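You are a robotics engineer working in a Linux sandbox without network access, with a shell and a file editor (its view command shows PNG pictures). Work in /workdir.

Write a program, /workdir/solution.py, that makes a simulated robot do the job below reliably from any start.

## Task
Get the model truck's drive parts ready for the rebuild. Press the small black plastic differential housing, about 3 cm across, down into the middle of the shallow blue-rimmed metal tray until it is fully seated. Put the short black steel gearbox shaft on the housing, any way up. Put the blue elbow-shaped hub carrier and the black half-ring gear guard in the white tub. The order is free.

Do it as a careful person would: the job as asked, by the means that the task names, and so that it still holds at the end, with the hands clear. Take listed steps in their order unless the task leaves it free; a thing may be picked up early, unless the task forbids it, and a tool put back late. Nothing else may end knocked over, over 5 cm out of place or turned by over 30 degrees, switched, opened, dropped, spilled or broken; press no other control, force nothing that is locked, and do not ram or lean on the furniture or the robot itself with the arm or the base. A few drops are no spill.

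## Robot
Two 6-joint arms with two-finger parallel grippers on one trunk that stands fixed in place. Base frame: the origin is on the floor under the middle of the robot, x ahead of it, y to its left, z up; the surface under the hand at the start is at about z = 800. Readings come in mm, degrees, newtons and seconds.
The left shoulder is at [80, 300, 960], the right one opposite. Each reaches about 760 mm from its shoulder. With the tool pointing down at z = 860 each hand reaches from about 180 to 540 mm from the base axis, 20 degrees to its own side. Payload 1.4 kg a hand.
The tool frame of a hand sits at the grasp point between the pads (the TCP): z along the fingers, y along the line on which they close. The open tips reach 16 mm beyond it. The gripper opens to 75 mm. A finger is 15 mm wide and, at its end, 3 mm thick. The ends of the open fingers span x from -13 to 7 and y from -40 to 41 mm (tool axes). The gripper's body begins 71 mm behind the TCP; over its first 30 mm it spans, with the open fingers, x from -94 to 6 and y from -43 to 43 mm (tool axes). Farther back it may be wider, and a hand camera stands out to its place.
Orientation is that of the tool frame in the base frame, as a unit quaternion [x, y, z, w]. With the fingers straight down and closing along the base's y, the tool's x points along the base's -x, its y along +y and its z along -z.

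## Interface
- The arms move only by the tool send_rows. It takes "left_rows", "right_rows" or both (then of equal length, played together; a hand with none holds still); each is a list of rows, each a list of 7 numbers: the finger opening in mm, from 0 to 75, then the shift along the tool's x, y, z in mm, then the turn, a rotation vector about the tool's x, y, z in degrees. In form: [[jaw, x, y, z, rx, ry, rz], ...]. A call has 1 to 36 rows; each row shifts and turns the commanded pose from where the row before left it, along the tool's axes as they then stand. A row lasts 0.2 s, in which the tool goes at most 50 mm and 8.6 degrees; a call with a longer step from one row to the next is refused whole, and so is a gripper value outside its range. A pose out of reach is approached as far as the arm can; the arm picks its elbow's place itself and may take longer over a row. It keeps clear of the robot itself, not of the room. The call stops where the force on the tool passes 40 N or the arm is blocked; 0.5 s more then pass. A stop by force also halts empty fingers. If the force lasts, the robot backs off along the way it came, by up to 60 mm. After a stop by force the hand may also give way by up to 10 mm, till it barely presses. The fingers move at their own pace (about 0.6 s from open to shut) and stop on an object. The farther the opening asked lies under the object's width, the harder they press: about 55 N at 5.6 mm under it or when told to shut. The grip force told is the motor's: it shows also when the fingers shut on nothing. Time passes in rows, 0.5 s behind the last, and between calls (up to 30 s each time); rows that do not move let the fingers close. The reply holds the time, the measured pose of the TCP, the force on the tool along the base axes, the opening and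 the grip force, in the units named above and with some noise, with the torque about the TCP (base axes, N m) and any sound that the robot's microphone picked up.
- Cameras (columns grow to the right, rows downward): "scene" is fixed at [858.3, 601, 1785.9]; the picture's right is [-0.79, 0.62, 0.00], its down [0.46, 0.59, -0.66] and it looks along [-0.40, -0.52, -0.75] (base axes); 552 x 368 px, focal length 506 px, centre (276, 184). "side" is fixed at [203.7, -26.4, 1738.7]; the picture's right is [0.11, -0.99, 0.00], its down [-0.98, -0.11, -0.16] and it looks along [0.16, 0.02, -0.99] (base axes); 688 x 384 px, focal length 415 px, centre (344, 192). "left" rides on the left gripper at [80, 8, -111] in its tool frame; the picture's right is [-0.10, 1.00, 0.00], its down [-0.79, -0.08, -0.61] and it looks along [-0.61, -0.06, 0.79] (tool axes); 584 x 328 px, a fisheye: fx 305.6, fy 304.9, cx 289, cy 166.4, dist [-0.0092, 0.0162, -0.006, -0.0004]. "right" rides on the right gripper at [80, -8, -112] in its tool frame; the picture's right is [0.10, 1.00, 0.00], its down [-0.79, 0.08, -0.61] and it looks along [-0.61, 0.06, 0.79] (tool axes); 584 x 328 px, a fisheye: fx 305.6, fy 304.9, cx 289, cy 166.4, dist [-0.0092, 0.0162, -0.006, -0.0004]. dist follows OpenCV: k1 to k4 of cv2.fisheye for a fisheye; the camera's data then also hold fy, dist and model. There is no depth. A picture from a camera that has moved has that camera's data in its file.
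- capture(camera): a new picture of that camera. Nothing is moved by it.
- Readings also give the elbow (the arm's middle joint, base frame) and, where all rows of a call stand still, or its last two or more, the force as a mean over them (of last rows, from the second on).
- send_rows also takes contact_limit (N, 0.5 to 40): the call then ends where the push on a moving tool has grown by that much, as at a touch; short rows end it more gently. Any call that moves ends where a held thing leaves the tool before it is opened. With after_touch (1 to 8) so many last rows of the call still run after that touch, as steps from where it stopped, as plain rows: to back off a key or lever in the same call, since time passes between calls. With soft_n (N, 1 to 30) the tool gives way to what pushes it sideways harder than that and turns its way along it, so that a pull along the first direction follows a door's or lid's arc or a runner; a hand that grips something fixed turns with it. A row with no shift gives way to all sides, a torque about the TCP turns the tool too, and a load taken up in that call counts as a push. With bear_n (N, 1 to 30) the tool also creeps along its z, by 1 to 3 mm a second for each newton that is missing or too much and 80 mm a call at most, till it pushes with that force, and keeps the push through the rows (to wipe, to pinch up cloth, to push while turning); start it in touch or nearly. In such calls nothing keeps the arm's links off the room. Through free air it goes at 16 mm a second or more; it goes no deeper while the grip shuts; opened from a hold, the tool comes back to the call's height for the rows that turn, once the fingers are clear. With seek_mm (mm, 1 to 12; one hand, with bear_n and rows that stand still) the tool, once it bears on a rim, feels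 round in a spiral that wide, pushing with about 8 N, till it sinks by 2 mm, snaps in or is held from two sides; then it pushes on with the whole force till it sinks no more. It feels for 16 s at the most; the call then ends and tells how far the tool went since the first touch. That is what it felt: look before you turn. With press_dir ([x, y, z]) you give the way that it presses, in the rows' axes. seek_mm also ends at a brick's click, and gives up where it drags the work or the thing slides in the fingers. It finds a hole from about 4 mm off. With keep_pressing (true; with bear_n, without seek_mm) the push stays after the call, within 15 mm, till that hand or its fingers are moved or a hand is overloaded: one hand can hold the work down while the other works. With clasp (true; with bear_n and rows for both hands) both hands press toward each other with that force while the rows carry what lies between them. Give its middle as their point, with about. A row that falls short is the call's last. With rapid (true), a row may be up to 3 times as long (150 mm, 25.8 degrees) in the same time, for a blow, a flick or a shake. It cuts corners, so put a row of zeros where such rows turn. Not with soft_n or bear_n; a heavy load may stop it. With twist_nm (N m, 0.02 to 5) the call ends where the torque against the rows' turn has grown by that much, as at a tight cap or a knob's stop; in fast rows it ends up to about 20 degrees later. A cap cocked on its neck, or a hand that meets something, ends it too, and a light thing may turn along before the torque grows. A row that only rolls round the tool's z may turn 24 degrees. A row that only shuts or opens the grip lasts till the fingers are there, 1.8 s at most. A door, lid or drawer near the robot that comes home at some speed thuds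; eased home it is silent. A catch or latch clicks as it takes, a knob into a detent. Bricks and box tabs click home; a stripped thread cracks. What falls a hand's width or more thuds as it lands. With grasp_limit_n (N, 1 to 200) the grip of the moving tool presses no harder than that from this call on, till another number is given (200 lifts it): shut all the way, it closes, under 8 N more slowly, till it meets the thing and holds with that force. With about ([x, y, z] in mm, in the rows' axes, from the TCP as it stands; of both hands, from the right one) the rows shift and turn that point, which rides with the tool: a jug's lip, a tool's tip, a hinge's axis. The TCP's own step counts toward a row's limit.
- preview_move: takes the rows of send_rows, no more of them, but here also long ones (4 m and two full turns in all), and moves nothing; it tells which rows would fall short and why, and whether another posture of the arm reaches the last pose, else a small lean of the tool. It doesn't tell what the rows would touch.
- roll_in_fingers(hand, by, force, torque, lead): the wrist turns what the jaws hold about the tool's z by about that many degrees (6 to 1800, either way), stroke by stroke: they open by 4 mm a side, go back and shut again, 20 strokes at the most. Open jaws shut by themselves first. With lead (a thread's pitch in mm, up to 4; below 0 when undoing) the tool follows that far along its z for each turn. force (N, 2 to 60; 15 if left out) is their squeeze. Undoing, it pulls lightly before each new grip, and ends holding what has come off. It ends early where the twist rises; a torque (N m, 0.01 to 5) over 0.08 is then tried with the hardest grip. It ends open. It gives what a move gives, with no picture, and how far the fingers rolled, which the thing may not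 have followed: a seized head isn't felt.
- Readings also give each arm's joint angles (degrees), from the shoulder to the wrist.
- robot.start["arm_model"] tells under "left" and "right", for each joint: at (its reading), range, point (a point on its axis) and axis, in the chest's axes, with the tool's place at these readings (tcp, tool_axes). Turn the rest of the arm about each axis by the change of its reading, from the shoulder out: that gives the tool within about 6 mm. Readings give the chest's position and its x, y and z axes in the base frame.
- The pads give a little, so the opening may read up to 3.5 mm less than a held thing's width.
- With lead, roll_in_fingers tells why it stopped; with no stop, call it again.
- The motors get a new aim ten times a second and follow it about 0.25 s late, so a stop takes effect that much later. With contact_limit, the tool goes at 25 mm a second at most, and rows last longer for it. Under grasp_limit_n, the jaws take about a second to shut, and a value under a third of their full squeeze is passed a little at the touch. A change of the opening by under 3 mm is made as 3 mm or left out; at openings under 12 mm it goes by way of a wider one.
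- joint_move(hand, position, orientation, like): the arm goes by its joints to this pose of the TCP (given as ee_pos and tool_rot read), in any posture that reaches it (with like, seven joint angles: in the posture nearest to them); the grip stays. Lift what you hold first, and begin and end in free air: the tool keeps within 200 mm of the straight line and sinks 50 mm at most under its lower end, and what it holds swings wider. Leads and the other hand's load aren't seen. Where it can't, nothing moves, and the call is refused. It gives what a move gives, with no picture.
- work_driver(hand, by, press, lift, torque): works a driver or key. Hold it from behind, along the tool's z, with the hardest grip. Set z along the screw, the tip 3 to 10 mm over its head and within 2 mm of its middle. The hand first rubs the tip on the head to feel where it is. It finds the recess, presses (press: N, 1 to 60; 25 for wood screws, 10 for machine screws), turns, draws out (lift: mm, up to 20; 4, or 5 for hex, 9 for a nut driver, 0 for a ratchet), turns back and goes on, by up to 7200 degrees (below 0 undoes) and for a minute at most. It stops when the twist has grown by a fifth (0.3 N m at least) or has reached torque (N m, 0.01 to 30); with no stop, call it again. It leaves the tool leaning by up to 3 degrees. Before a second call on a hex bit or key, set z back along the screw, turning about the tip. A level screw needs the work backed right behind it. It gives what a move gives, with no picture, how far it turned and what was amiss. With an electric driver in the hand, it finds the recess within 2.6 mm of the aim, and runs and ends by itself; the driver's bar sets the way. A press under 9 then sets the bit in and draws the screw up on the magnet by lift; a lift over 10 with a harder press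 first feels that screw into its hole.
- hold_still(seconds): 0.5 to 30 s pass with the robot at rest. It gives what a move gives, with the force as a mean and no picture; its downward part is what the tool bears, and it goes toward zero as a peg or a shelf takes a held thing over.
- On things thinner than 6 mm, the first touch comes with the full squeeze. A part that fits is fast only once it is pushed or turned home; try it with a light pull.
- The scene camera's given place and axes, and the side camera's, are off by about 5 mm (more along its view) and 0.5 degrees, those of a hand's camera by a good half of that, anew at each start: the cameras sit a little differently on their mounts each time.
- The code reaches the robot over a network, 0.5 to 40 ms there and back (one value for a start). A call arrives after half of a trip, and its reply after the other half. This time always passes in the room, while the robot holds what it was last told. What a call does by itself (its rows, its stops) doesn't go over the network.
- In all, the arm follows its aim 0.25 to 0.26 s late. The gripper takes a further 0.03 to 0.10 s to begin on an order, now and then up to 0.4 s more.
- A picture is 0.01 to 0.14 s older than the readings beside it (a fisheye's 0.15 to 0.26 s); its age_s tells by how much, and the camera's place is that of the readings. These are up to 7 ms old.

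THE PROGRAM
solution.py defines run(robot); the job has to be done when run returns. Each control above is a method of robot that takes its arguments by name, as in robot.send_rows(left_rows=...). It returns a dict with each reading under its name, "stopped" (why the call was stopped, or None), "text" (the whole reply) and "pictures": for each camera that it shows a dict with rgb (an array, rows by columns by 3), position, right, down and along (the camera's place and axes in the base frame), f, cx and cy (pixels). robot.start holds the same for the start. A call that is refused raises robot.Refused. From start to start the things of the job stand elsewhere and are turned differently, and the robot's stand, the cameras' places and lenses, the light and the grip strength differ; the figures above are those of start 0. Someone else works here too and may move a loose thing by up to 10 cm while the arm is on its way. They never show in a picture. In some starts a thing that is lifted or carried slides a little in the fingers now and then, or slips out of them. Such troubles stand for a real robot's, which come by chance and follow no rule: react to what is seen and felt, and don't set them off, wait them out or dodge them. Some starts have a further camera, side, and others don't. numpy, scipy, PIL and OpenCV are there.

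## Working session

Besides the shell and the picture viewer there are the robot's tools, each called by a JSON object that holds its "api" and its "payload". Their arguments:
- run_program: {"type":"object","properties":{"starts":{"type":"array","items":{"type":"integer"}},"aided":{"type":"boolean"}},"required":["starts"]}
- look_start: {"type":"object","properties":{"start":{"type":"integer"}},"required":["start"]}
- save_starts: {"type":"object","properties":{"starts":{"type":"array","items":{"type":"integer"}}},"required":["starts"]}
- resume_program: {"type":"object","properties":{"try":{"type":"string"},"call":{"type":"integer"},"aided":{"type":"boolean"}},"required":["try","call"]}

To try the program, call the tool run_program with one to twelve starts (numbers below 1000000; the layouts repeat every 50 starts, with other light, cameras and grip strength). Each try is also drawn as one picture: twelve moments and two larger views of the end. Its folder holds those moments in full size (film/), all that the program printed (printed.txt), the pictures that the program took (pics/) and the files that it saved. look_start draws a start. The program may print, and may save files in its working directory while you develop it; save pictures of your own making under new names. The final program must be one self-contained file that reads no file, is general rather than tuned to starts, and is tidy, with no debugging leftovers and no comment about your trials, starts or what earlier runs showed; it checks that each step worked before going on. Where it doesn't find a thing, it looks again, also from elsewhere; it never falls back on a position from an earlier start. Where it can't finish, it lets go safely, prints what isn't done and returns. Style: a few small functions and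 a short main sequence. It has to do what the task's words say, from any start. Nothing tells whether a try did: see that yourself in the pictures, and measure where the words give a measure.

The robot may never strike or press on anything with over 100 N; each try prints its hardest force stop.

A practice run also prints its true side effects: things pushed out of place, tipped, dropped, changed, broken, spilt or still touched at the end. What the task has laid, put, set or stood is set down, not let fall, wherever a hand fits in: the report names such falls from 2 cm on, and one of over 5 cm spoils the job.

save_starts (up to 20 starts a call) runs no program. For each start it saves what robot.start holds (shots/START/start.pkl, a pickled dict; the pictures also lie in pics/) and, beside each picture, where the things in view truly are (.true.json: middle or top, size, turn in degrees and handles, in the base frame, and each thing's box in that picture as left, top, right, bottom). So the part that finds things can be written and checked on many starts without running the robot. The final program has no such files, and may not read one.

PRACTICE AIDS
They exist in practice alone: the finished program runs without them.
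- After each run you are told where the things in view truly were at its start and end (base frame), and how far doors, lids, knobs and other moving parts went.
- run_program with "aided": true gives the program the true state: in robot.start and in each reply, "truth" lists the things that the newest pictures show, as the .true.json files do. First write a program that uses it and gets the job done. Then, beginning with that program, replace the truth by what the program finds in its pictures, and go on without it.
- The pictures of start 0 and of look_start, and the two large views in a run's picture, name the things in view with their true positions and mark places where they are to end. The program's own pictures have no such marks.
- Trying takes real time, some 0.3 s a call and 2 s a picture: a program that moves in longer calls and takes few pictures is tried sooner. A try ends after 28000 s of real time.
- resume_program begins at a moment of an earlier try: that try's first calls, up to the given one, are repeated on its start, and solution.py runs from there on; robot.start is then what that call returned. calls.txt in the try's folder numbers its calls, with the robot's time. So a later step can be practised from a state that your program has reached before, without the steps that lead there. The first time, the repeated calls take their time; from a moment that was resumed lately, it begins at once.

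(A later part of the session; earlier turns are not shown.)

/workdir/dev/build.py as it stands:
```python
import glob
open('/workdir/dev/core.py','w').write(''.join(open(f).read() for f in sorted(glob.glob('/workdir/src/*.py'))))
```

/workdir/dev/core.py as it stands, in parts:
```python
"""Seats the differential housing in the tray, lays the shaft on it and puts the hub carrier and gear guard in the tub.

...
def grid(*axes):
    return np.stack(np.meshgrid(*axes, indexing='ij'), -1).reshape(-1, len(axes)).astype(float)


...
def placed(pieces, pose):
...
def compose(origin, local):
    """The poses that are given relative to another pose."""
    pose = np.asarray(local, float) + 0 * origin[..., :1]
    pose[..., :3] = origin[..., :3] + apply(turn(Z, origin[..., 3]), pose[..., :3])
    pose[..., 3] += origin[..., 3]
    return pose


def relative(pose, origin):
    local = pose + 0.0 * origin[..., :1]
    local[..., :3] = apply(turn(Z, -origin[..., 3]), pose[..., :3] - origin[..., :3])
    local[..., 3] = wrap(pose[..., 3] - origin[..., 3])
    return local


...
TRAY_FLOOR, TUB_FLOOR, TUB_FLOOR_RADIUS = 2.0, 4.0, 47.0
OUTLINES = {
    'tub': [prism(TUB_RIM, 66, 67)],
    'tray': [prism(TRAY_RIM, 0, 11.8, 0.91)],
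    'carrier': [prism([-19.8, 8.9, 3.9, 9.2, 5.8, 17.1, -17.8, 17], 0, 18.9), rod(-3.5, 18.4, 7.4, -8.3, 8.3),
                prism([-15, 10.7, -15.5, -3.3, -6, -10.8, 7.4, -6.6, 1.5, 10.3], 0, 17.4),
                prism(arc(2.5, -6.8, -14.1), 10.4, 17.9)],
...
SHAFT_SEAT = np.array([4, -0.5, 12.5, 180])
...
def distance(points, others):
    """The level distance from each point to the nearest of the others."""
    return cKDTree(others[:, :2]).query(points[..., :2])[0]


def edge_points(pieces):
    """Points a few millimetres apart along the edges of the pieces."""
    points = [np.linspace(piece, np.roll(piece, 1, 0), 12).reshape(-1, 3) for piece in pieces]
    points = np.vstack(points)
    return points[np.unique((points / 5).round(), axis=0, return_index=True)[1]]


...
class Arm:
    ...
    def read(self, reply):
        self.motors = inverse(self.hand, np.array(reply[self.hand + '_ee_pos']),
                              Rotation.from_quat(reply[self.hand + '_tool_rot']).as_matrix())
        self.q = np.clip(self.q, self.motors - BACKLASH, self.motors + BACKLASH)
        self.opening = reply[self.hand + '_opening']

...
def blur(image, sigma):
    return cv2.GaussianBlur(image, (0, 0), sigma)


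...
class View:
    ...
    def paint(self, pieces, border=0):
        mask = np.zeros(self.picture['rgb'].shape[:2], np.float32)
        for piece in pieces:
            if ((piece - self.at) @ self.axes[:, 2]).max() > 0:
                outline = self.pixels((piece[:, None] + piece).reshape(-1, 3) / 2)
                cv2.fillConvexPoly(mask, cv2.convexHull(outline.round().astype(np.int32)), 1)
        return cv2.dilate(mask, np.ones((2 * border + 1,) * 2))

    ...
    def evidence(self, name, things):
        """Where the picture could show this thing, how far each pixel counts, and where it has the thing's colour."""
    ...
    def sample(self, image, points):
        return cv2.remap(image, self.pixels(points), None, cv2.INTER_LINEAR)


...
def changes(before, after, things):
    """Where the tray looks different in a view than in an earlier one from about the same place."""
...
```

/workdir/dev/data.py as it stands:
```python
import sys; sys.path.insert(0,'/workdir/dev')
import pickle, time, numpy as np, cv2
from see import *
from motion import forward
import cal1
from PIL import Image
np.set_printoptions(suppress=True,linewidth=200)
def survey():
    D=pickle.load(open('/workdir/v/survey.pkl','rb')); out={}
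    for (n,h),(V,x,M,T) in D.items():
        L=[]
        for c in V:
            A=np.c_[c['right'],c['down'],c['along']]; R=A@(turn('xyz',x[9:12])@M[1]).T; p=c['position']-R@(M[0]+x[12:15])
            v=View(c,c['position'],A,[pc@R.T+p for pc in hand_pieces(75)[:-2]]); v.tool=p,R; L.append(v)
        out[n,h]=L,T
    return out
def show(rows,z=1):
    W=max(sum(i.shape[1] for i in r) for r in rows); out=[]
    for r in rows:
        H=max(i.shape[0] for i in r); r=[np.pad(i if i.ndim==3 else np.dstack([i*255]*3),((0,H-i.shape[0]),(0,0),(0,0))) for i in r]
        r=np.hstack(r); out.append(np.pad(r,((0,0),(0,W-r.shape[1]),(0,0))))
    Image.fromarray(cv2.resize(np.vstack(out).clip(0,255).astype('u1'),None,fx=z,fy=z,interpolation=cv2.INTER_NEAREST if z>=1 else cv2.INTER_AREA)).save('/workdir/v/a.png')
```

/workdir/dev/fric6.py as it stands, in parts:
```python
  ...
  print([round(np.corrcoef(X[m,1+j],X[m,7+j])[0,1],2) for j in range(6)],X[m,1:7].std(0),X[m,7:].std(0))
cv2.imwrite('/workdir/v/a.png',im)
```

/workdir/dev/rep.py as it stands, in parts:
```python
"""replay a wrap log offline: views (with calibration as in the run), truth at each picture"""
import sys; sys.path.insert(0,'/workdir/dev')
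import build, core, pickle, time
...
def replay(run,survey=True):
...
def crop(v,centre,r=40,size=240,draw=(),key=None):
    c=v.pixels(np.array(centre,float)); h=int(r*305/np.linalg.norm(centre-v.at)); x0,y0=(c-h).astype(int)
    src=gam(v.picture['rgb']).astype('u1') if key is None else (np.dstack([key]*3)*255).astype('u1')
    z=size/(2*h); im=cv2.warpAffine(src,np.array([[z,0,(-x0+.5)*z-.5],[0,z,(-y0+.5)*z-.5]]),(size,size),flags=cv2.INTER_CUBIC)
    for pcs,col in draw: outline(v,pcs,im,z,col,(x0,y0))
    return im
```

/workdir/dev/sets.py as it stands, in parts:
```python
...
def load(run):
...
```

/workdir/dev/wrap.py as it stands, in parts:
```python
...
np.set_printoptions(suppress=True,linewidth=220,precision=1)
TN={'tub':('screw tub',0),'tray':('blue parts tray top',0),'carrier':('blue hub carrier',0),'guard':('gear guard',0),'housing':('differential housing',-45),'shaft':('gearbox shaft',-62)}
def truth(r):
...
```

```bash
cd /workdir && sed -n 200,370p src/c_see.py
```

```text
def search(shown, name, tumbles, clutter, floor=TABLE, leeway=0):
    """Looks all over the work area for a thing, upright or tumbled in one of these ways. Gives its pose, or None."""
    height = np.vstack(OUTLINES[name])[:, 2].mean()
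    points = grid(np.arange(140, 770, 3), np.arange(-360, 360, 3), [floor + height]).reshape(-1, 240, 3)
    (seen, _, colour), size = mosaic(shown, points), RADIUS[name] / 9
    blobs = (blur(seen, size) - 1.3 * blur(seen, 2.5 * size)) * np.sqrt(blur(colour, 2.5 * size))
    peaks = (blobs == cv2.dilate(blobs, np.ones((9, 9)))) & (blobs > 0.003) & (np.abs(points[..., :2]) < [715, 340]).all(-1)
    peaks &= distance(points, clutter) >= CLEAR_OF_CLUTTER.get(name, 0)
    score, pose = MATCH[name] + leeway, None
    for spot in [np.array([x, y, floor, 0]) for x, y, _ in points[peaks][np.argsort(-blobs[peaks])[:8]]]:
        if score > 0.15:
            cutouts = patches(shown, name, spot, 4)
            matches = [best_turn(cutouts, name, spot)]
            matches += [best_turn(cutouts, name, spot, tumble) for tumble in tumbles if matches[0][0] < 0.6]
            score, pose = min((score, pose), *matches, key=lambda pair: pair[0])
    TRACE('search', name, score, pose)
    if pose is not None:
        pose = fit(patches(shown, name, pose, 6), name, pose)
        return pose if (np.abs(wrap(pose[4:])) > 15).any() else pose[:4]


def refit(views, name, start, things):
    """A thing's pose near the start by these views, and how badly the last of them matches; None if it is out of sight.

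    One hand's views also give the height at which that hand will find the thing.
    """
    cutouts = [patches([(view, view.evidence(name, things))], name, start, 1, 0.25) for view in views]
    one_hand = len({view.hand for view in views}) == 1
    pose = fit(sum(cutouts, []), name, start, (5, 5, 0.4 if one_hand else 0.01, 15))
    TRACE('refit', name, start, pose, mismatch(cutouts[-1], name, pose), len(views))
    return pose, mismatch(cutouts[-1], name, pose) if cutouts[-1] else None


def changes(before, after, things):
    """Where the tray looks different in a view than in an earlier one from about the same place."""
    then, now = (refit([view], 'tray', things['tray'], things)[0] for view in (before, after))
    rgb = after.picture['rgb'].astype(np.float32)
    ways = after.rays(grid(*map(range, rgb.shape[:2]))[:, ::-1]).reshape(rgb.shape) @ after.axes.T
    at_rim = after.at + ways * (now[Z] + 12 - after.at[Z]) / np.minimum(ways[..., Z:], -0.01)
    local = (at_rim - now[:3]) @ turn(Z, now[3])
    earlier = before.sample(before.picture['rgb'].astype(np.float32), placed([local], then)[0])
    change, near = np.log((blur(rgb, 1.3) + 15) / (blur(earlier, 1.3) + 15)), (np.abs(local[..., :2]) < [50, 40]).all(-1)
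    return ramp(np.abs(change - np.median(change[near], 0)).max(-1), 0.18, 0.4) * near


def shaft_in_tray(views, changed, things):
    """The pose of the shaft that explains the changes in the views: on the housing, or else beside it; or None."""
    seat = compose(things['housing'], SHAFT_SEAT)
    masks = [view.paint(placed(OUTLINES['shaft'], seat), 3) for view in views]
    on_seat = np.mean([(change * (2 * mask - 1)).sum() / mask.sum() for change, mask in zip(changed, masks)])
    poses = compose(things['tray'], grid(range(-26, 27, 2), range(-14, 15, 2), [TRAY_FLOOR], range(0, 180, 15), [0], [0]))
    axes = compose(poses[:, None], grid(range(-14, 15, 2), [0], [5], [0]))[..., :3]
    beside = np.mean([view.sample(blur(change, 2), axes).mean(1) for view, change in zip(views, changed)], 0)
    beside *= distance(axes, edge_points(placed(OUTLINES['housing'], things['housing']))).min(1) > 3
    TRACE('shaft', on_seat, beside.max(), poses[beside.argmax()])
    if on_seat > 0.06:
        return seat
    return poses[beside.argmax()] if beside.max() > 0.35 else None


BLOB_MIDDLE = {'shaft': (-7, 0), 'guard': (-4, 6), 'carrier': (-4, 0)}
COLOURS = {'tub': ('white', 0.5), 'tray': ('blue', 0.1), 'carrier': ('blue', 0.3), 'guard': ('black', 0.22),
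           'housing': ('black', 0.15), 'shaft': ('black', 0.06)}
MATCH = {'tub': 0.3, 'tray': 0.25, 'carrier': 0.3, 'guard': 0.35, 'housing': 0.3, 'shaft': 0.3}
# The round tub shows no turn, and a tumbled housing rests only in its few known ways.
STEADY = {'tub': (10, 10, 0.01, 0.01, 4, 4), 'housing': (10, 10, 1, 30, 0.01, 0.01)}
# Bits at the edge of the clutter can look like the small black things.
CLEAR_OF_CLUTTER = {'housing': 20, 'shaft': 20}


# ---------------------------------------------------------------- calibration

# Likely errors of an arm: its joints' zeros, its place, its camera's turn and place; and those of a single reading.
PRIOR = np.repeat([0.3, 4, 2, 0.3, 2.5], 3)
JITTER = np.array([0.07, 0.03, 0.03, 0.05, 0.1, 0.05])
OPEN_TIPS = np.array([[4.6, 39.4, 13.3], [4.6, -39.4, 13.3]])


def feature_pairs(views):
    """Features seen in two views: the numbers of both views, and the rays from both."""
    sift, features, pairs = cv2.SIFT_create(contrastThreshold=0.02), [], []
    for view in views:
        grey = (255 * (cv2.cvtColor(view.picture['rgb'], cv2.COLOR_RGB2GRAY) / 255) ** 0.7).astype(np.uint8)
        keys, marks = sift.detectAndCompute(grey, cv2.erode(view.free.astype(np.uint8), np.ones((15, 15))))
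        features.append((view.rays(np.array([key.pt for key in keys]) - 0.25), np.sqrt(marks / marks.sum(1, keepdims=True))))
    for a, (rays_a, marks_a) in enumerate(features):
        for b, (rays_b, marks_b) in enumerate(features[:a]):
            likeness = marks_a @ marks_b.T
            best, (second, first) = likeness.argmax(1), np.partition(likeness, -2, 1)[:, -2:].T
            good = (1 - first < 0.56 * (1 - second)) & (likeness.argmax(0)[best] == np.arange(len(best)))
            pairs.append(np.c_[np.tile([a, b], (good.sum(), 1)), rays_a[good], rays_b[best[good]]])
    return np.vstack(pairs)


def fingertip_rays(arm, views):
    """The directions in which an arm's camera sees its open fingertips: they stay covered in all its pictures."""
    covered = np.percentile([view.maps['cover'] for view in views], 20, axis=0) > 0.5
    pixels = np.argwhere(cv2.morphologyEx(covered.astype(np.uint8), cv2.MORPH_OPEN, np.ones((3, 3))))[:, ::-1]
    view = views[0]
    tips = [np.average(pixels, 0, (np.hypot(*(pixels - near).T) < 25) * np.exp((near[1] - pixels[:, 1]) / 3))
            for near in view.pixels(view.at + (OPEN_TIPS - arm.lens) @ arm.lens_axes @ view.axes.T)]
    return view.rays(np.array(tips))


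def crossing(pairs, at, axes):
    """The angle by which the two rays of each pair miss each other, and the point where they come closest."""
    a, b = pairs[:, :2].astype(int).T
    u, v, base = apply(axes[a], pairs[:, 2:5]), apply(axes[b], pairs[:, 5:]), at[b] - at[a]
    m, n, normal = np.cross(base, u), np.cross(base, v), np.cross(u, v)
    miss = np.degrees((m * v).sum(1) / np.sqrt((m * m + n * n).sum(1)))
    return miss, at[a] + u * ((n * normal).sum(1) / ((normal * normal).sum(1) + 1e-9))[:, None]


def sightings(views, things):
    """The things as single views show them: the numbers of the view and of the thing, and the ray to its foot."""
    rows = []
    for k, (name, pose) in enumerate(things.items()):
        for i, view in enumerate(views):
            cutouts = patches([(view, view.evidence(name, things))], name, pose, 1, 0.75)
            ray = (fit(cutouts, name, pose, (10, 10, 0.01, 0.01))[:3] - view.at) @ view.axes
            if np.linalg.norm(ray) < 450 and mismatch(cutouts, name, [*view.at + view.axes @ ray, pose[3]]) < 0.35:
                rows.append([i, k, *ray / np.linalg.norm(ray)])
    return np.reshape(rows, (-1, 5))


def scatter(sights, at, axes):
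    """How far each ray to a thing's foot passes from the point on the table where all rays to that foot meet."""
    i, k = sights[:, :2].astype(int).T
    ways = apply(axes[i], sights[:, 2:])
    lengths = (TABLE - at[i, 2]) / ways[:, 2]
    weights = (k[:, None] == k) * (ways[:, 2] / lengths) ** 2
    feet = weights @ (at[i] + ways * lengths[:, None]) / weights.sum(1, keepdims=True)
    return np.cross(ways, feet - at[i]).ravel()


def calibrate(arms, views, pairs, things):
    """Finds the arms' errors that make the views agree with each other; roughly at first, finely once things are known."""
    readings, sights, shared = np.array([view.q for view in views]), sightings(views, things), len(arms) * len(PRIOR)
    owned = [np.array([view.hand == arm.hand for view in views]) for arm in arms]
    tips = np.vstack([fingertip_rays(arm, [view for view in views if view.hand == arm.hand]) for arm in arms])

    def cameras(unknowns):
        q = readings + np.resize(unknowns[shared:], readings.shape) * JITTER
        at, axes = np.zeros((len(views), 3)), np.zeros((len(views), 3, 3))
        for arm, own, errors in zip(arms, owned, unknowns[:shared].reshape(len(arms), -1)):
            arm.correct(errors * PRIOR)
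            at[own], axes[own] = arm.camera(q[own])
        return at, axes

    def cost(unknowns, scale):
        at, axes = cameras(unknowns)
        ways = np.vstack([(OPEN_TIPS - arm.lens) @ arm.lens_axes for arm in arms])
        at_tips = np.cross(tips, ways / np.linalg.norm(ways, axis=1, keepdims=True)).ravel()
        miss = np.r_[crossing(pairs, at, axes)[0] / scale, scatter(sights, at, axes) / (4 * scale),
                     np.tile(at_tips / 0.002, 8)]
        return np.r_[np.sign(miss) * np.sqrt(2 * np.log1p(miss ** 2 / 2)), unknowns]

    unknowns = np.concatenate([arm.errors / PRIOR for arm in arms])
    for scale in (0.25,) if things else (2, 0.7, 0.25):
        unknowns = least_squares(cost, unknowns, args=(scale,), method='lm', ftol=1e-4).x
    pairs = pairs[np.abs(crossing(pairs, *cameras(unknowns))[0]) < 0.5]
    unknowns = least_squares(cost, np.r_[unknowns, np.zeros(readings.size)], args=(0.08,), method='lm', ftol=1e-3).x
    at, axes = cameras(unknowns)
    for i, view in enumerate(views):
        view.at, view.axes = at[i], axes[i]
    miss, points = crossing(pairs, at, axes)
    TRACE('calibrate', unknowns[:shared].reshape(2, -1) * PRIOR, len(sights))
    return points[np.abs(miss) < 0.15]
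```

```bash
cd /workdir && python - <<'E'
import sys; sys.path.insert(0,'/workdir/dev')
from rep import *
L=pickle.load(open('/workdir/runs/066_start132/log.pkl','rb')); i=0; last=None
for n,k,rep in L:
    if n in('note','start'): continue
    i+=1
    if i>=176 and i<300:
        T={t['name']+(' top' if 'top' in t else ''):t for t in rep.get('truth',[])}
        s=' '.join(f"{n_[:8]} {np.round(T[n_].get('centre',T[n_].get('top')),0)} y{T[n_]['yaw']:.0f} t{T[n_].get('tilt',0):.0f}" for n_ in('blue parts tray top','differential housing','gearbox shaft') if n_ in T)
        if s!=last: print(i,n[:4],s)
        last=s
arms,V,notes=replay('066_start132')
ims=[crop(V[j],np.array([527,88,812.]),55,380) for j in (57,58,59,63,64,65,66,67)]
cv2.imwrite('/workdir/v/a.png',np.vstack([np.hstack(ims[:4]),np.hstack(ims[4:])])[...,::-1])
E
```

```text
176 send blue par [525.  89. 802.] y-31 t0 differen [525.  88. 809.] y142 t7 gearbox  [526.  91. 820.] y-16 t2
177 send blue par [525.  89. 802.] y-31 t0 differen [525.  88. 809.] y142 t8 gearbox  [527.  91. 820.] y-16 t2
178 send blue par [525.  89. 802.] y-31 t0 differen [525.  88. 809.] y142 t7 gearbox  [527.  91. 820.] y-16 t2
179 send blue par [525.  89. 802.] y-31 t0 differen [524.  88. 808.] y142 t0 gearbox  [523.  91. 819.] y-23 t45
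180 send blue par [525.  89. 802.] y-31 t0 differen [523.  89. 808.] y149 t0 gearbox  [521.  91. 819.] y-17 t45
193 send blue par [525.  89. 802.] y-31 t0 differen [523.  89. 808.] y149 t0 gearbox  [521.  92. 819.] y-18 t45
195 send blue par [525.  89. 802.] y-31 t0 differen [524.  90. 808.] y149 t0 gearbox  [521.  95. 819.] y-19 t45
197 send blue par [525.  89. 802.] y-31 t0 differen [526.  89. 808.] y150 t0 gearbox  [524.  94. 818.] y-19 t46
198 send blue par [525.  89. 802.] y-31 t0 differen [526.  89. 808.] y151 t0 gearbox  [524.  95. 819.] y-19 t46
199 send blue par [525.  89. 802.] y-31 t0 differen [527.  89. 808.] y151 t0 gearbox  [524.  94. 818.] y-19 t47
200 send blue par [525.  89. 802.] y-31 t0 differen [526.  91. 808.] y152 t0 gearbox  [524.  95. 819.] y-18 t48
201 send blue par [525.  89. 802.] y-31 t0 differen [527.  90. 808.] y152 t0 gearbox  [527.  97. 820.] y0 t0
202 send blue par [525.  89. 802.] y-31 t0 differen [526.  92. 808.] y152 t0 gearbox  [526.  98. 820.] y-1 t0
203 send blue par [525.  89. 802.] y-31 t0 differen [526.  91. 808.] y152 t0 gearbox  [526.  97. 820.] y-1 t0
205 send blue par [525.  89. 802.] y-31 t0 differen [526.  91. 808.] y152 t0 gearbox  [527.  97. 820.] y-1 t0
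210 send blue par [525.  89. 802.] y-31 t0 differen [527.  91. 808.] y152 t0 gearbox  [527.  97. 820.] y-1 t0
212 send blue par [525.  89. 802.] y-31 t0 differen [526.  92. 808.] y151 t0 gearbox  [527.  97. 820.] y-2 t0
214 send blue par [525.  89. 802.] y-31 t0 differen [527.  92. 808.] y151 t0 gearbox  [525.  96. 819.] y-3 t21
215 send blue par [526.  89. 802.] y-31 t0 differen [528.  92. 808.] y152 t0 gearbox  [541. 109. 812.] y-164 t129
216 send blue par [526.  89. 802.] y-31 t0 differen [529.  92. 808.] y152 t0 gearbox  [541. 109. 812.] y-164 t128
235 send blue par [526.  89. 802.] y-31 t0 differen [529.  92. 809.] y152 t1 gearbox  [541. 109. 812.] y-164 t128
237 send blue par [525.  88. 802.] y-31 t0 differen [529.  91. 809.] y149 t13 gearbox  [542. 108. 812.] y-157 t130
238 send blue par [525.  84. 802.] y-30 t0 differen [528.  86. 808.] y158 t0 gearbox  [542. 108. 812.] y-156 t129
239 send blue par [524.  83. 802.] y-30 t0 differen [528.  85. 808.] y158 t0 gearbox  [542. 108. 812.] y-156 t129
242 send blue par [524.  83. 802.] y-30 t0 differen [528.  84. 808.] y158 t0 gearbox  [542. 108. 812.] y-156 t129
245 send blue par [524.  82. 802.] y-30 t0 differen [528.  84. 808.] y157 t0 gearbox  [542. 108. 812.] y-156 t129
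246 send blue par [524.  82. 802.] y-30 t0 differen [528.  83. 808.] y157 t0 gearbox  [542. 108. 812.] y-156 t129
247 send blue par [524.  81. 802.] y-30 t0 differen [528.  83. 809.] y157 t0 gearbox  [542. 108. 812.] y-156 t129
249 send blue par [525.  81. 802.] y-30 t0 differen [528.  83. 808.] y157 t0 gearbox  [542. 108. 812.] y-156 t129
251 send blue par [525.  80. 802.] y-30 t0 differen [528.  82. 808.] y157 t0 gearbox  [542. 108. 812.] y-156 t129
253 send blue par [525.  80. 802.] y-30 t0 differen [528.  81. 808.] y157 t0 gearbox  [542. 108. 812.] y-156 t129
254 send blue par [525.  79. 802.] y-30 t0 differen [528.  81. 809.] y157 t0 gearbox  [542. 108. 812.] y-156 t129
255 send blue par [525.  75. 802.] y-33 t0 differen [529.  77. 808.] y155 t0 gearbox  [542. 108. 812.] y-156 t129
256 send blue par [530.  69. 802.] y-34 t0 differen [533.  72. 809.] y154 t1 gearbox  [542. 108. 812.] y-156 t129
257 send blue par [530.  69. 802.] y-34 t0 differen [533.  72. 808.] y154 t0 gearbox  [542. 108. 812.] y-156 t129
280 send blue par [526.  64. 802.] y-36 t0 differen [530.  65. 808.] y159 t0 gearbox  [544. 102. 805.] y-150 t132
281 send blue par [526.  64. 802.] y-36 t0 differen [530.  65. 808.] y159 t0 gearbox  [536. 105. 829.] y-151 t134
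282 send blue par [526.  64. 802.] y-36 t0 differen [530.  65. 808.] y159 t0 gearbox  [524.  87. 900.] y-131 t133
283 send blue par [526.  64. 802.] y-36 t0 differen [530.  65. 808.] y159 t0 gearbox  [526.  86. 892.] y-131 t133
285 send blue par [526.  64. 802.] y-36 t0 differen [530.  65. 808.] y159 t0 gearbox  [363.  -4. 846.] y-130 t134
286 send blue par [526.  64. 802.] y-36 t0 differen [530.  65. 808.] y159 t0 gearbox  [362.  -6. 832.] y-129 t134
287 send blue par [526.  64. 802.] y-36 t0 differen [530.  65. 808.] y159 t0 gearbox  [362.  -6. 812.] y-129 t134
288 send blue par [526.  64. 802.] y-36 t0 differen [530.  65. 808.] y159 t0 gearbox  [363.  -7. 805.] y-128 t134
289 send blue par [526.  64. 802.] y-36 t0 differen [530.  65. 808.] y159 t0 gearbox  [365.  -8. 805.] y-128 t134
290 send blue par [526.  64. 802.] y-36 t0 differen [530.  65. 808.] y159 t0 gearbox  [365.  -8. 805.] y-129 t135
```

View /workdir/v/a.png

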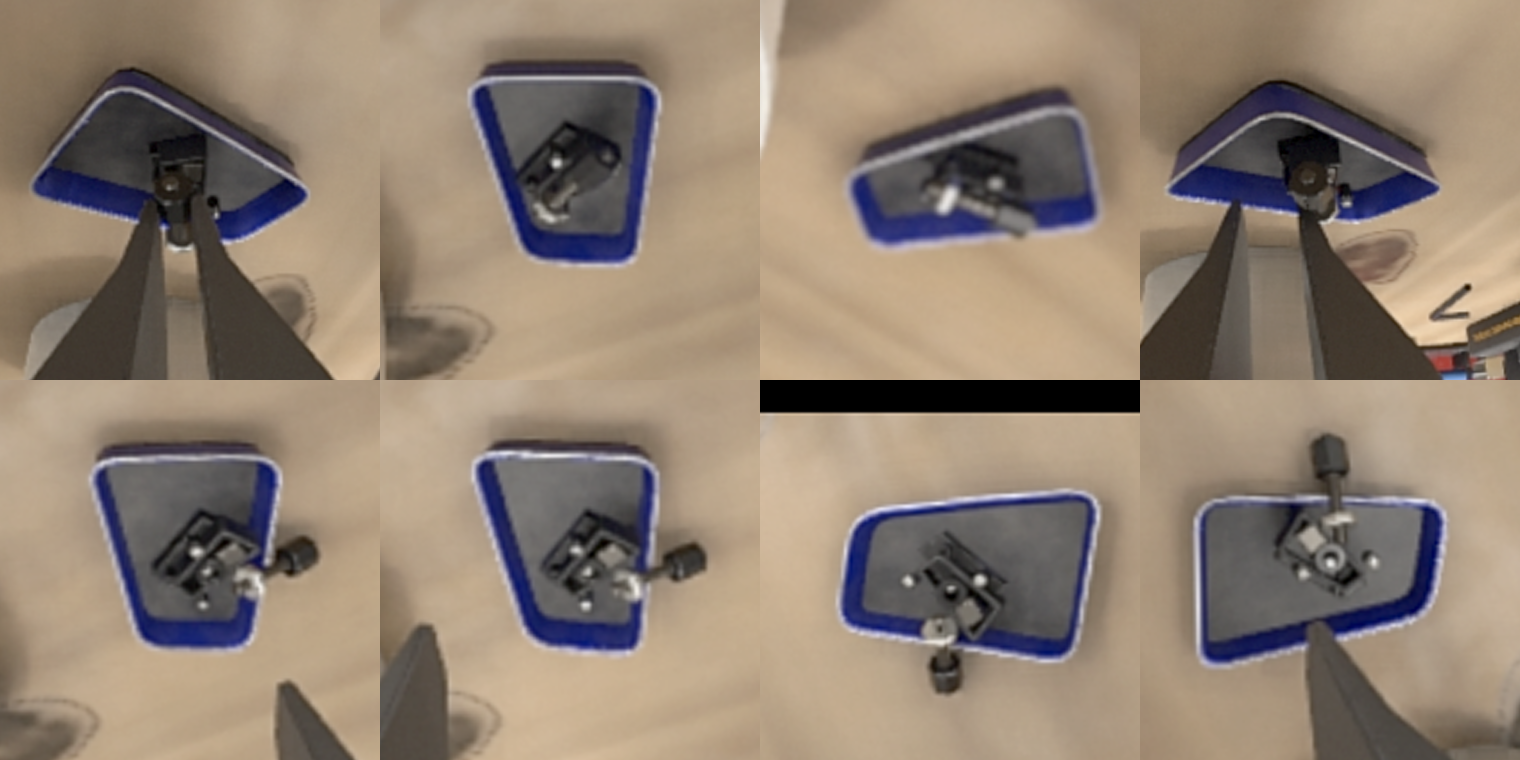

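```bash
cd /workdir; cat dev/mk_shaftset.py dev/t_diff2.py; ls runs | awk -F_ '{print $1}' | uniq -c | tr '\n' ' '; du -sh runs; grep -h "shaft seat" runs/0[4-6]*/trace.txt | awk '{print $5}' | sort -n | head -30 | tr '\n' ' '; nproc; df -h /workdir | tail -1
```

```text
from rep import *
import glob,os
f='/workdir/v/shaftset.pkl'; S=pickle.load(open(f,'rb')) if os.path.exists(f) else {}
for d in sorted(sum([glob.glob(f'/workdir/runs/{a}*') for a in sys.argv[1:]],[])):
    run=d.split('/')[-1]; arms,V,N=replay(run)
    for n,(i,k) in enumerate(N):
        if k['kind']=='shaft': th=k['things']; kind='on'
        elif k['kind']=='refit' and k['name']=='housing' and 'tray' in k['things'] and np.hypot(*(k['pose']-k['things']['tray'])[:2])<15: th={**k['things'],'housing':k['pose']}; kind='off'
        else: continue
        T=V[i].T; rel=relative(T['shaft'][:4],T['housing'][:4])
        if kind=='on' and not (rel[2]>7 and np.hypot(*rel[:2])<12): kind='fell'
        S[run,i]=(kind,V[i-1:i+1],th,rel)
pickle.dump(S,open(f,'wb')); print(Counter(v[0] for v in S.values()))
from rep import *
from PIL import Image
P=pickle.load(open('/workdir/v/pairset.pkl','rb'))
G=grid(range(-50,50),range(-40,40),[12],[0]).reshape(100,80,4)
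def flat(v,th):
    tray=refit([v],'tray',th['tray'],th)[0]; pts=compose(tray,G)[...,:3]
    return np.log(blur(v.sample(v.picture['rgb'].astype('f4'),pts),1.2)+15),pts,tray
ims=[]
for run,kind,(_,bv,bth,_),av,th,rel in P:
    out=[]; col=[]
    for a in av:
        b=[v for v in bv if v.hand==a.hand][0]; (A,pts,tray),B=flat(a,th),flat(b,bth)[0]
        d=A-B; d=ramp(np.abs(d-np.median(d,(0,1))).max(2),.18,.4)
        pose=compose(tray,relative(th['shaft'],th['tray']))
        m=cv2.dilate(a.sample(a.paint(placed(OUTLINES['shaft'],pose)),pts),np.ones((7,7)))
        out.append(((d*m).sum(),(d*(1-m)).sum(),m.sum())); col.append(np.dstack([d,d,np.maximum(d,m*.5)])*255)
    o=np.array(out); print(run,kind,rel.round(),o[:,:2].round().tolist(),'share %.2f'%(o[:,0].sum()/o[:,:2].sum()),'fill %.2f'%(o[:,0].sum()/o[:,2].sum()),'net %.2f'%((o[:,0].sum()-o[:,1].sum())/o[:,2].sum()))
    ims.append(np.vstack(col))
ims+=[ims[0]*0]*(34-len(ims))
Image.fromarray(np.vstack([np.hstack(ims[:17]),np.hstack(ims[17:])]).astype('u1')).save('/tmp/x.png')
      1 003       1 004       1 005       1 006       1 007       1 008       1 009       1 010       1 011       1 012       1 013       1 014       1 015       1 016       1 017       8 018       1 019       1 020       1 021       4 022       1 023       1 024       1 025       4 026       2 027       2 028       1 029       8 030       1 031       1 032       1 033       1 034       8 035      10 036       7 037       6 038       1 039       6 040       2 041       5 042       3 043       4 044       4 045      12 046       1 047       1 048       1 049       1 050       1 051       1 052      12 053       4 054       3 055       3 056       4 057      10 058       5 059       6 060      10 061      12 062       3 063      10 064      10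 065      10 066 14G	runs
-1.59 -0.65 -0.46 -0.22 -0.14 0.18 0.21 0.21 0.21 0.26 0.28 0.29 0.30 0.30 0.30 0.30 0.30 0.31 0.32 0.32 0.32 0.33 0.33 0.34 0.34 0.34 0.34 0.34 0.34 0.34 2
/dev/vda        252G   19G   63G  23% /
```

```bash
cd /workdir && cat dev/faults.py && cat > dev/mk_checkset.py <<'E'
"""mk_checkset.py RUN...: before/after views of each shaft check, with the truth -> v/checkset.pkl"""
import sys; sys.path.insert(0,'/workdir/dev')
from rep import *
import glob,os
f='/workdir/v/checkset.pkl'; S=pickle.load(open(f,'rb')) if os.path.exists(f) else {}
for d in sorted(sum([glob.glob(f'/workdir/runs/{a}*') for a in sys.argv[1:]],[])):
    run=d.split('/')[-1]
    if any(k[0]==run for k in S): continue
    try: arms,V,N=replay(run)
    except Exception as e: print(run,'skip',repr(e)[:50]); continue
    before=None
    for i,k in N:
        if k['kind']=='refit' and k['name']=='housing' and 'tray' in k['things'] and np.hypot(*(k['pose']-k['things']['tray'])[:2])<15 and V[i].hand!=V[i-1].hand: before=V[i-1:i+1]
        if k['kind']=='shaft' and before and 'shaft' in V[i].T:
            T=V[i].T; rel=relative(T['shaft'][:4],T['housing'][:4])
            S[run,i]=(before,V[i-1:i+1],k['things'],T)
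for b,a,*_ in S.values():
    for v in b+a: v.maps={k:m.astype(np.float16) for k,m in v.maps.items()}; v.free=v.free.astype(np.float16); v.clutter=v.clutter.astype(np.float16); v.picture={k:x for k,x in v.picture.items() if k!='truth'}
pickle.dump(S,open(f,'wb')); print(len(S))
E
time python dev/mk_checkset.py 035 036 037 038 04 05 06; ls -la v/checkset.pkl; free -g
```

```text
"""fault injection for practice"""
import os, re, numpy as np, wrap, core
def number(): return int(re.search(r'start(\d+)',os.getcwd())[1])
def only(names):
    def main(robot):
        scene=core.Scene(robot); core.insist(scene,core.survey)
        for name in 3*names: core.work_on(scene,name)
        core.insist(scene,core.withdraw)
        for name in names: print(f'The {name} is', 'in its place.' if core.is_done(scene, name) else 'NOT in its place.')
    return main
def slack(arm):
    """lets the load slip the way the gripper does"""
    w=arm.opening; arm.load=None; arm.jaw=w+3.2; arm.send([arm.aim],still=1); arm.jaw=0.; arm.send([arm.aim],still=1)
def shaft_off(robot):
    """the first laying of the shaft goes wrong"""
    n=number(); place=core.place
    off=[(0,6.5,5,0),(0,-6.5,5,0),(3,7,5,15),(-3,-7,5,-15)][n%4]; state=[0]
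    def bad(scene,arm,base,pose):
        if base=='housing' and not state[0]: state[0]=1; pose=pose+off; print('FAULT',off)
        place(scene,arm,base,pose)
    core.place=bad
    try: wrap.run(robot,only(('housing','shaft')))
    finally: core.place=place
def tumbling(names):
    """each thing is dropped till it has tumbled"""
    def run(robot):
        pick=core.pick; count=core.Counter(); rng=np.random.default_rng(number())
        def bad(scene,name,arm,grasp,tilt):
            r=arm.robot
            if r.T[name][4]>12 and count[name]<9: count[name]=9; print('TUMBLED',name,r.T[name][4])
            pick(scene,name,arm,grasp,tilt)
            if count[name]<3:
                count[name]+=1; s=arm.stance(); s[2]=800+grasp[2]+rng.choice([35,50,70])
                s[4]=s[4]+30 if s[4]<25 else s[4]-30*(arm.margin(s-[0,0,0,0,30])>3)
                arm.go(s,step=10,still=1); slack(arm); raise core.Setback('FAULT dropped '+name)
        core.pick=bad
        try: wrap.run(robot,only(names))
        finally: core.pick=pick
    return run
tumble_housing=tumbling(('housing',)); tumble_tub=tumbling(('guard','carrier'))
def into_tub(robot):
    """one of the tub's things is dropped from above the tub"""
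    n=number(); approach=core.approach; count=core.Counter(); rng=np.random.default_rng(n)
    def bad(scene,arm,guide,target,heights):
        approach(scene,arm,guide,target,heights[:1]+[11] if 0 else heights) if not(guide=='tub' and arm.load and not count[arm.load.name]) else drop(scene,arm,target,heights)
    def drop(scene,arm,target,heights):
        name=arm.load.name; count[name]+=1; s=arm.raised(target(),heights[0]); s[:2]=scene.things['tub'][:2]+rng.uniform(-15,15,2)
        while arm.margin(s)<4: s[4]+=4
        core.travel(scene,arm,s); slack(arm); raise core.Setback('FAULT dropped '+name)
    core.approach=bad
    try: wrap.run(robot,only(('guard','carrier')))
    finally: core.approach=approach
def into_tray(robot):
    """the housing is dropped over the tray, up to twice"""
    n=number(); approach=core.approach; count=[0]; rng=np.random.default_rng(n)
    def bad(scene,arm,guide,target,heights):
        if not(guide=='tray' and arm.load and count[0]<2): return approach(scene,arm,guide,target,heights)
        s=arm.raised(target(),rng.choice([35,50])); s[:2]+=rng.uniform(-10,10,2); t=s[4]+30 if s[4]<25 else s[4]-30
        if arm.margin(np.r_[s[:4],t])>3: s[4]=t
        core.travel(scene,arm,s); slack(arm); arm.robot.capture(camera=arm.hand); T=arm.robot.T
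        count[0]+=2 if T['housing'][4]>12 else 1
        raise core.Setback(f"FAULT dropped, rel {core.relative(T['housing'][:4],T['tray'][:4])} tilt {T['housing'][4]}")
    core.approach=bad
    try: wrap.run(robot,only(('housing',)))
    finally: core.approach=approach
041_start24 skip FileNotFoundError(2, 'No such file or directory')
041_start25 skip FileNotFoundError(2, 'No such file or directory')
               total        used        free      shared  buff/cache   available
Mem:               3           0           2           0           0           3
Swap:              0           0           0Traceback (most recent call last):
  File "/workdir/dev/mk_checkset.py", line 13, in <module>
    if k['kind']=='refit' and k['name']=='housing' and 'tray' in k['things'] and np.hypot(*(k['pose']-k['things']['tray'])[:2])<15 and V[i].hand!=V[i-1].hand: before=V[i-1:i+1]
                                                                                            ~~~~~~~~~^~~~~~~~~~~~~~~~~~~~
ValueError: operands could not be broadcast together with shapes (6,) (4,) 

real	1m38.624s
user	1m31.307s
sys	0m2.842s
ls: cannot access 'v/checkset.pkl': No such file or directory
```

```bash
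cd /workdir && mkdir -p v/checks && cat > dev/mk_checkset.py <<'E'
"""mk_checkset.py RUN...: before/after views of each shaft check, with the truth -> v/checks/RUN_PIC.pkl"""
import sys; sys.path.insert(0,'/workdir/dev')
from rep import *
import glob,os
for d in sorted(sum([glob.glob(f'/workdir/runs/{a}*') for a in sys.argv[1:]],[])):
    run=d.split('/')[-1]
    if glob.glob(f'/workdir/v/checks/{run}_*') or not os.path.exists(d+'/trace.txt') or ' shaft' not in open(d+'/trace.txt').read(): continue
    try: arms,V,N=replay(run)
    except Exception as e: print(run,'skip',repr(e)[:50]); continue
    before=None
    for i,k in N:
        if k['kind']=='refit' and k['name']=='housing' and 'tray' in k['things'] and np.hypot(*(k['pose'][:2]-k['things']['tray'][:2]))<15 and V[i].hand!=V[i-1].hand: before=V[i-1:i+1]
        if k['kind']=='shaft' and before and 'shaft' in V[i].T:
            pickle.dump((before,V[i-1:i+1],k['things'],V[i].T),open(f'/workdir/v/checks/{run}_{i}.pkl','wb'))
E
time python dev/mk_checkset.py 035 036 037 038 04 05 06; ls v/checks | wc -l; du -sh v/checks
```

```text
125
3.2G	v/checks
real	5m16.633s
user	5m9.736s
sys	0m4.298s
```

```bash
cd /workdir && cat > dev/mk_changes.py <<'E'
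"""change maps of v/checks -> v/changes.pkl (small)"""
import sys; sys.path.insert(0,'/workdir/dev')
from rep import *
import glob,os,copy
f='/workdir/v/changes.pkl'; S=pickle.load(open(f,'rb')) if os.path.exists(f) else {}
for p in sorted(glob.glob('/workdir/v/checks/*.pkl')):
    key=os.path.basename(p)[:-4]
    if key in S: continue
    b,a,th,T=pickle.load(open(p,'rb')); b={v.hand:v for v in b}
    ch=[changes(b[v.hand],v,th).astype(np.float16) for v in a]
    light=[]
    for v in a:
        w=copy.copy(v); w.ev=v.evidence('housing',{'tray':th['tray']}).astype(np.float16); w.picture={k:x for k,x in v.picture.items() if k!='truth'}; w.maps=w.free=w.clutter=None; light.append(w)
    S[key]=(light,ch,th,T)
pickle.dump(S,open(f,'wb'))
E
python dev/mk_changes.py; ls -la v/changes.pkl; cat > dev/t_check.py <<'E'
import sys; sys.path.insert(0,'/workdir/dev')
from rep import *
S=pickle.load(open('/workdir/v/changes.pkl','rb'))
rows=[]
for key,(views,ch,th,T) in S.items():
    ch=[c.astype('f4') for c in ch]
    rel=relative(T['shaft'][:4],T['housing'][:4]); on=np.hypot(*rel[:2])<13 and T['shaft'][2]>802.5 and abs(rel[1])<8
    seat=compose(th['housing'],SHAFT_SEAT)
    masks=[v.paint(placed(OUTLINES['shaft'],seat),3) for v in views]
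    old=np.mean([(c*(2*m-1)).sum()/m.sum() for c,m in zip(ch,masks)])
    def along(poses):
        axes=compose(poses[:,None],grid(range(-14,15,2),[0],[5],[0]))[...,:3]
        return np.array([v.sample(blur(c,2),axes).mean(1) for v,c in zip(views,ch)]),axes
    P=compose(th['tray'],grid(range(-26,27,2),range(-14,15,2),[TRAY_FLOOR],range(0,180,15)))
    b,axes=along(P); b=b*(distance(axes,edge_points(placed(OUTLINES['housing'],th['housing']))).min(1)>3)
    Q=compose(seat,grid(range(-6,7,2),range(-5,6),[0],range(-30,31,10)))
    o,_=along(Q)
    rows.append((on,old,key,rel,T['shaft'][4],o.mean(0).max(),b.mean(0).max(),o.min(0).max(),b.min(0).max()))
rows.sort(key=lambda r:(r[0],r[5]-r[6]))
print(len(rows),sum(r[0] for r in rows))
for r in rows[:42]: print('%d %5.2f %-18s'%r[:3],r[3],'t%.0f  mean on %.2f beside %.2f | min on %.2f beside %.2f'%r[4:])
E
python dev/t_check.py
```

```text
-rw-r--r-- 1 agent agent 527216419 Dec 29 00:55 v/changes.pkl
125 115
0 -0.71 045_start39_50     [-13.  -18.9 -11.  103. ] t90  mean on 0.07 beside 0.78 | min on 0.06 beside 0.76
0 -0.46 061_start71_59     [ -0.7  27.8 -11.  108. ] t90  mean on 0.04 beside 0.61 | min on 0.03 beside 0.56
0 -0.47 038_start26_56     [ 13.5 -10.4  -1.   -4. ] t90  mean on 0.33 beside 0.69 | min on 0.13 beside 0.66
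0 -0.22 045_start29_50     [   7.3  -15.2   -2.  -158. ] t77  mean on 0.32 beside 0.62 | min on 0.22 beside 0.61
0 -1.59 061_start71_93     [-2.1 28.5 -9.  60. ] t135  mean on 0.31 beside 0.52 | min on 0.26 beside 0.49
0 -0.22 038_start24_45     [ -1.4  14.9 -12.  116. ] t90  mean on 0.29 beside 0.49 | min on 0.27 beside 0.37
0 -0.72 038_start39_50     [ -7.2 -26.8   0.  172. ] t0  mean on 0.66 beside 0.74 | min on 0.64 beside 0.73
0 -0.08 038_start39_71     [   2.7  -13.9   -1.  -160. ] t56  mean on 0.63 beside 0.69 | min on 0.59 beside 0.54
0  0.01 038_start25_45     [  0.3 -14.5 -11.  106. ] t90  mean on 0.51 beside 0.48 | min on 0.45 beside 0.44
0 -0.68 038_start25_82     [ 21.5 -17.4  -7.  -44. ] t90  mean on 0.78 beside 0.73 | min on 0.69 beside 0.72
1 -0.14 066_start132_59    [  2.4   0.7   1.  177. ] t45  mean on 0.67 beside 0.56 | min on 0.57 beside 0.46
1  0.41 036_start20_63     [   3.2   -0.1   11.  -174. ] t4  mean on 0.68 beside 0.51 | min on 0.67 beside 0.48
1  0.36 058_start71_59     [  7.8  -2.4   3.  176. ] t45  mean on 0.71 beside 0.52 | min on 0.63 beside 0.38
1  0.50 036_start19_67     [   4.5   -0.2   10.  -177. ] t5  mean on 0.77 beside 0.55 | min on 0.71 beside 0.47
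1  0.36 064_start120_59    [   3.2   -0.7   11.  -180. ] t4  mean on 0.72 beside 0.51 | min on 0.69 beside 0.38
1  0.41 036_start21_64     [   6.    -0.1   10.  -176. ] t6  mean on 0.76 beside 0.54 | min on 0.74 beside 0.44
1  0.26 061_start69_65     [   6.5    3.4   13.  -174. ] t0  mean on 0.61 beside 0.39 | min on 0.59 beside 0.32
1  0.37 035_start12_62     [   3.7    1.5   11.  -172. ] t4  mean on 0.71 beside 0.48 | min on 0.70 beside 0.37
1  0.30 053_start62_62     [   5.1   -0.1   10.  -173. ] t5  mean on 0.63 beside 0.40 | min on 0.61 beside 0.27
1  0.37 064_start112_57    [   3.6   -0.3   11.  -176. ] t4  mean on 0.67 beside 0.44 | min on 0.64 beside 0.29
1  0.32 046_start32_59     [   3.8    2.6   13.  -176. ] t0  mean on 0.71 beside 0.47 | min on 0.68 beside 0.39
1  0.38 062_start100_67    [   5.1    0.1   11.  -174. ] t5  mean on 0.77 beside 0.52 | min on 0.76 beside 0.46
1  0.34 062_start101_57    [   5.7   -0.2   10.  -176. ] t5  mean on 0.68 beside 0.43 | min on 0.68 beside 0.28
1  0.35 058_start70_55     [   3.2   -0.2   11.  -177. ] t4  mean on 0.69 beside 0.43 | min on 0.67 beside 0.38
1  0.39 045_start39_79     [  0.8  -2.7   2.  117. ] t90  mean on 0.73 beside 0.47 | min on 0.73 beside 0.38
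1  0.21 053_start50_74     [   3.3    2.3   13.  -176. ] t0  mean on 0.73 beside 0.47 | min on 0.68 beside 0.29
1  0.20 065_start121_59    [   3.     0.6   11.  -169. ] t5  mean on 0.61 beside 0.35 | min on 0.60 beside 0.26
1  0.32 066_start132_104   [ 2.4  2.1  3.  68. ] t135  mean on 0.66 beside 0.40 | min on 0.64 beside 0.23
1  0.21 037_start35_68     [   0.     2.1   13.  -178. ] t0  mean on 0.59 beside 0.33 | min on 0.58 beside 0.28
1  0.40 038_start34_51     [   3.6   -0.8   11.  -179. ] t4  mean on 0.75 beside 0.48 | min on 0.74 beside 0.27
1  0.33 062_start105_77    [   3.2   -0.3   11.  -177. ] t4  mean on 0.67 beside 0.39 | min on 0.65 beside 0.29
1  0.35 065_start125_57    [   5.1   -0.    11.  -176. ] t5  mean on 0.55 beside 0.27 | min on 0.53 beside 0.01
1  0.36 053_start61_64     [   3.1   -0.2   11.  -178. ] t4  mean on 0.60 beside 0.32 | min on 0.59 beside 0.22
1  0.40 062_start111_59    [  3.9  -1.4  11.  179. ] t5  mean on 0.70 beside 0.42 | min on 0.65 beside 0.41
1  0.38 066_start139_71    [  2.4  -2.6  11.  172. ] t4  mean on 0.78 beside 0.49 | min on 0.76 beside 0.42
1  0.34 053_start55_67     [   5.9    1.    10.  -175. ] t6  mean on 0.64 beside 0.36 | min on 0.61 beside 0.33
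1  0.31 061_start87_59     [  1.9   1.8  13.  179. ] t0  mean on 0.59 beside 0.31 | min on 0.55 beside 0.27
1  0.35 061_start71_121    [ 4.3  0.6  3.  67. ] t135  mean on 0.72 beside 0.44 | min on 0.71 beside 0.36
1  0.40 036_start28_78     [   0.9   -1.3   13.  -174. ] t0  mean on 0.71 beside 0.42 | min on 0.68 beside 0.26
1  0.32 035_start5_71      [   4.9    0.7   10.  -175. ] t5  mean on 0.64 beside 0.35 | min on 0.62 beside 0.32
1  0.38 053_start56_71     [   5.7   -0.8   10.  -176. ] t6  mean on 0.66 beside 0.37 | min on 0.64 beside 0.31
1  0.41 053_start51_66     [   6.5    1.    12.  -177. ] t3  mean on 0.67 beside 0.37 | min on 0.66 beside 0.29
```

```bash
cd /workdir && cat > /tmp/v.py <<'E'
import sys; sys.path.insert(0,'/workdir/dev')
from rep import *
S=pickle.load(open('/workdir/v/changes.pkl','rb')); cols=[]
for key in '038_start39_50 038_start39_71 038_start25_45 038_start25_82 066_start132_59 036_start20_63 058_start71_59'.split():
    views,ch,th,T=S[key]; c=th['tray'][:3]+[0,0,10]
    print(key,relative(T['housing'][:4],T['tray'][:4]),T['housing'][4],relative(th['housing'][:4],th['tray']))
    cols.append(np.vstack([x for v,k in zip(views,ch) for x in (crop(v,c,45,220),crop(v,c,45,220,key=k.astype('f4')))]))
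cv2.imwrite('/workdir/v/a.png',np.hstack(cols)[...,::-1])
E
python /tmp/v.py
```

```text
038_start39_50 [  9.    0.2   2.  -76. ] 0.0 [  0.5  -1.3   2.  -69. ]
038_start39_71 [ 10.    0.2   2.  -73. ] 0.0 [  0.5  -1.3   2.  -69. ]
038_start25_45 [-1.   0.2  2.  86. ] 0.0 [ 0.6  0.3  2.  85.7]
038_start25_82 [-21.4   4.9   2.   71. ] 0.0 [ 0.6  0.3  2.  85.7]
066_start132_59 [ -1.7  -1.    2.  135. ] 0.0 [  1.3  -0.2   2.  132.4]
036_start20_63 [ 0.1  3.6  2.  91. ] 0.0 [-1.2  2.9  2.  94.5]
058_start71_59 [ -0.6   1.9   2.  111. ] 0.0 [ -1.9   2.8   2.  113. ]
```

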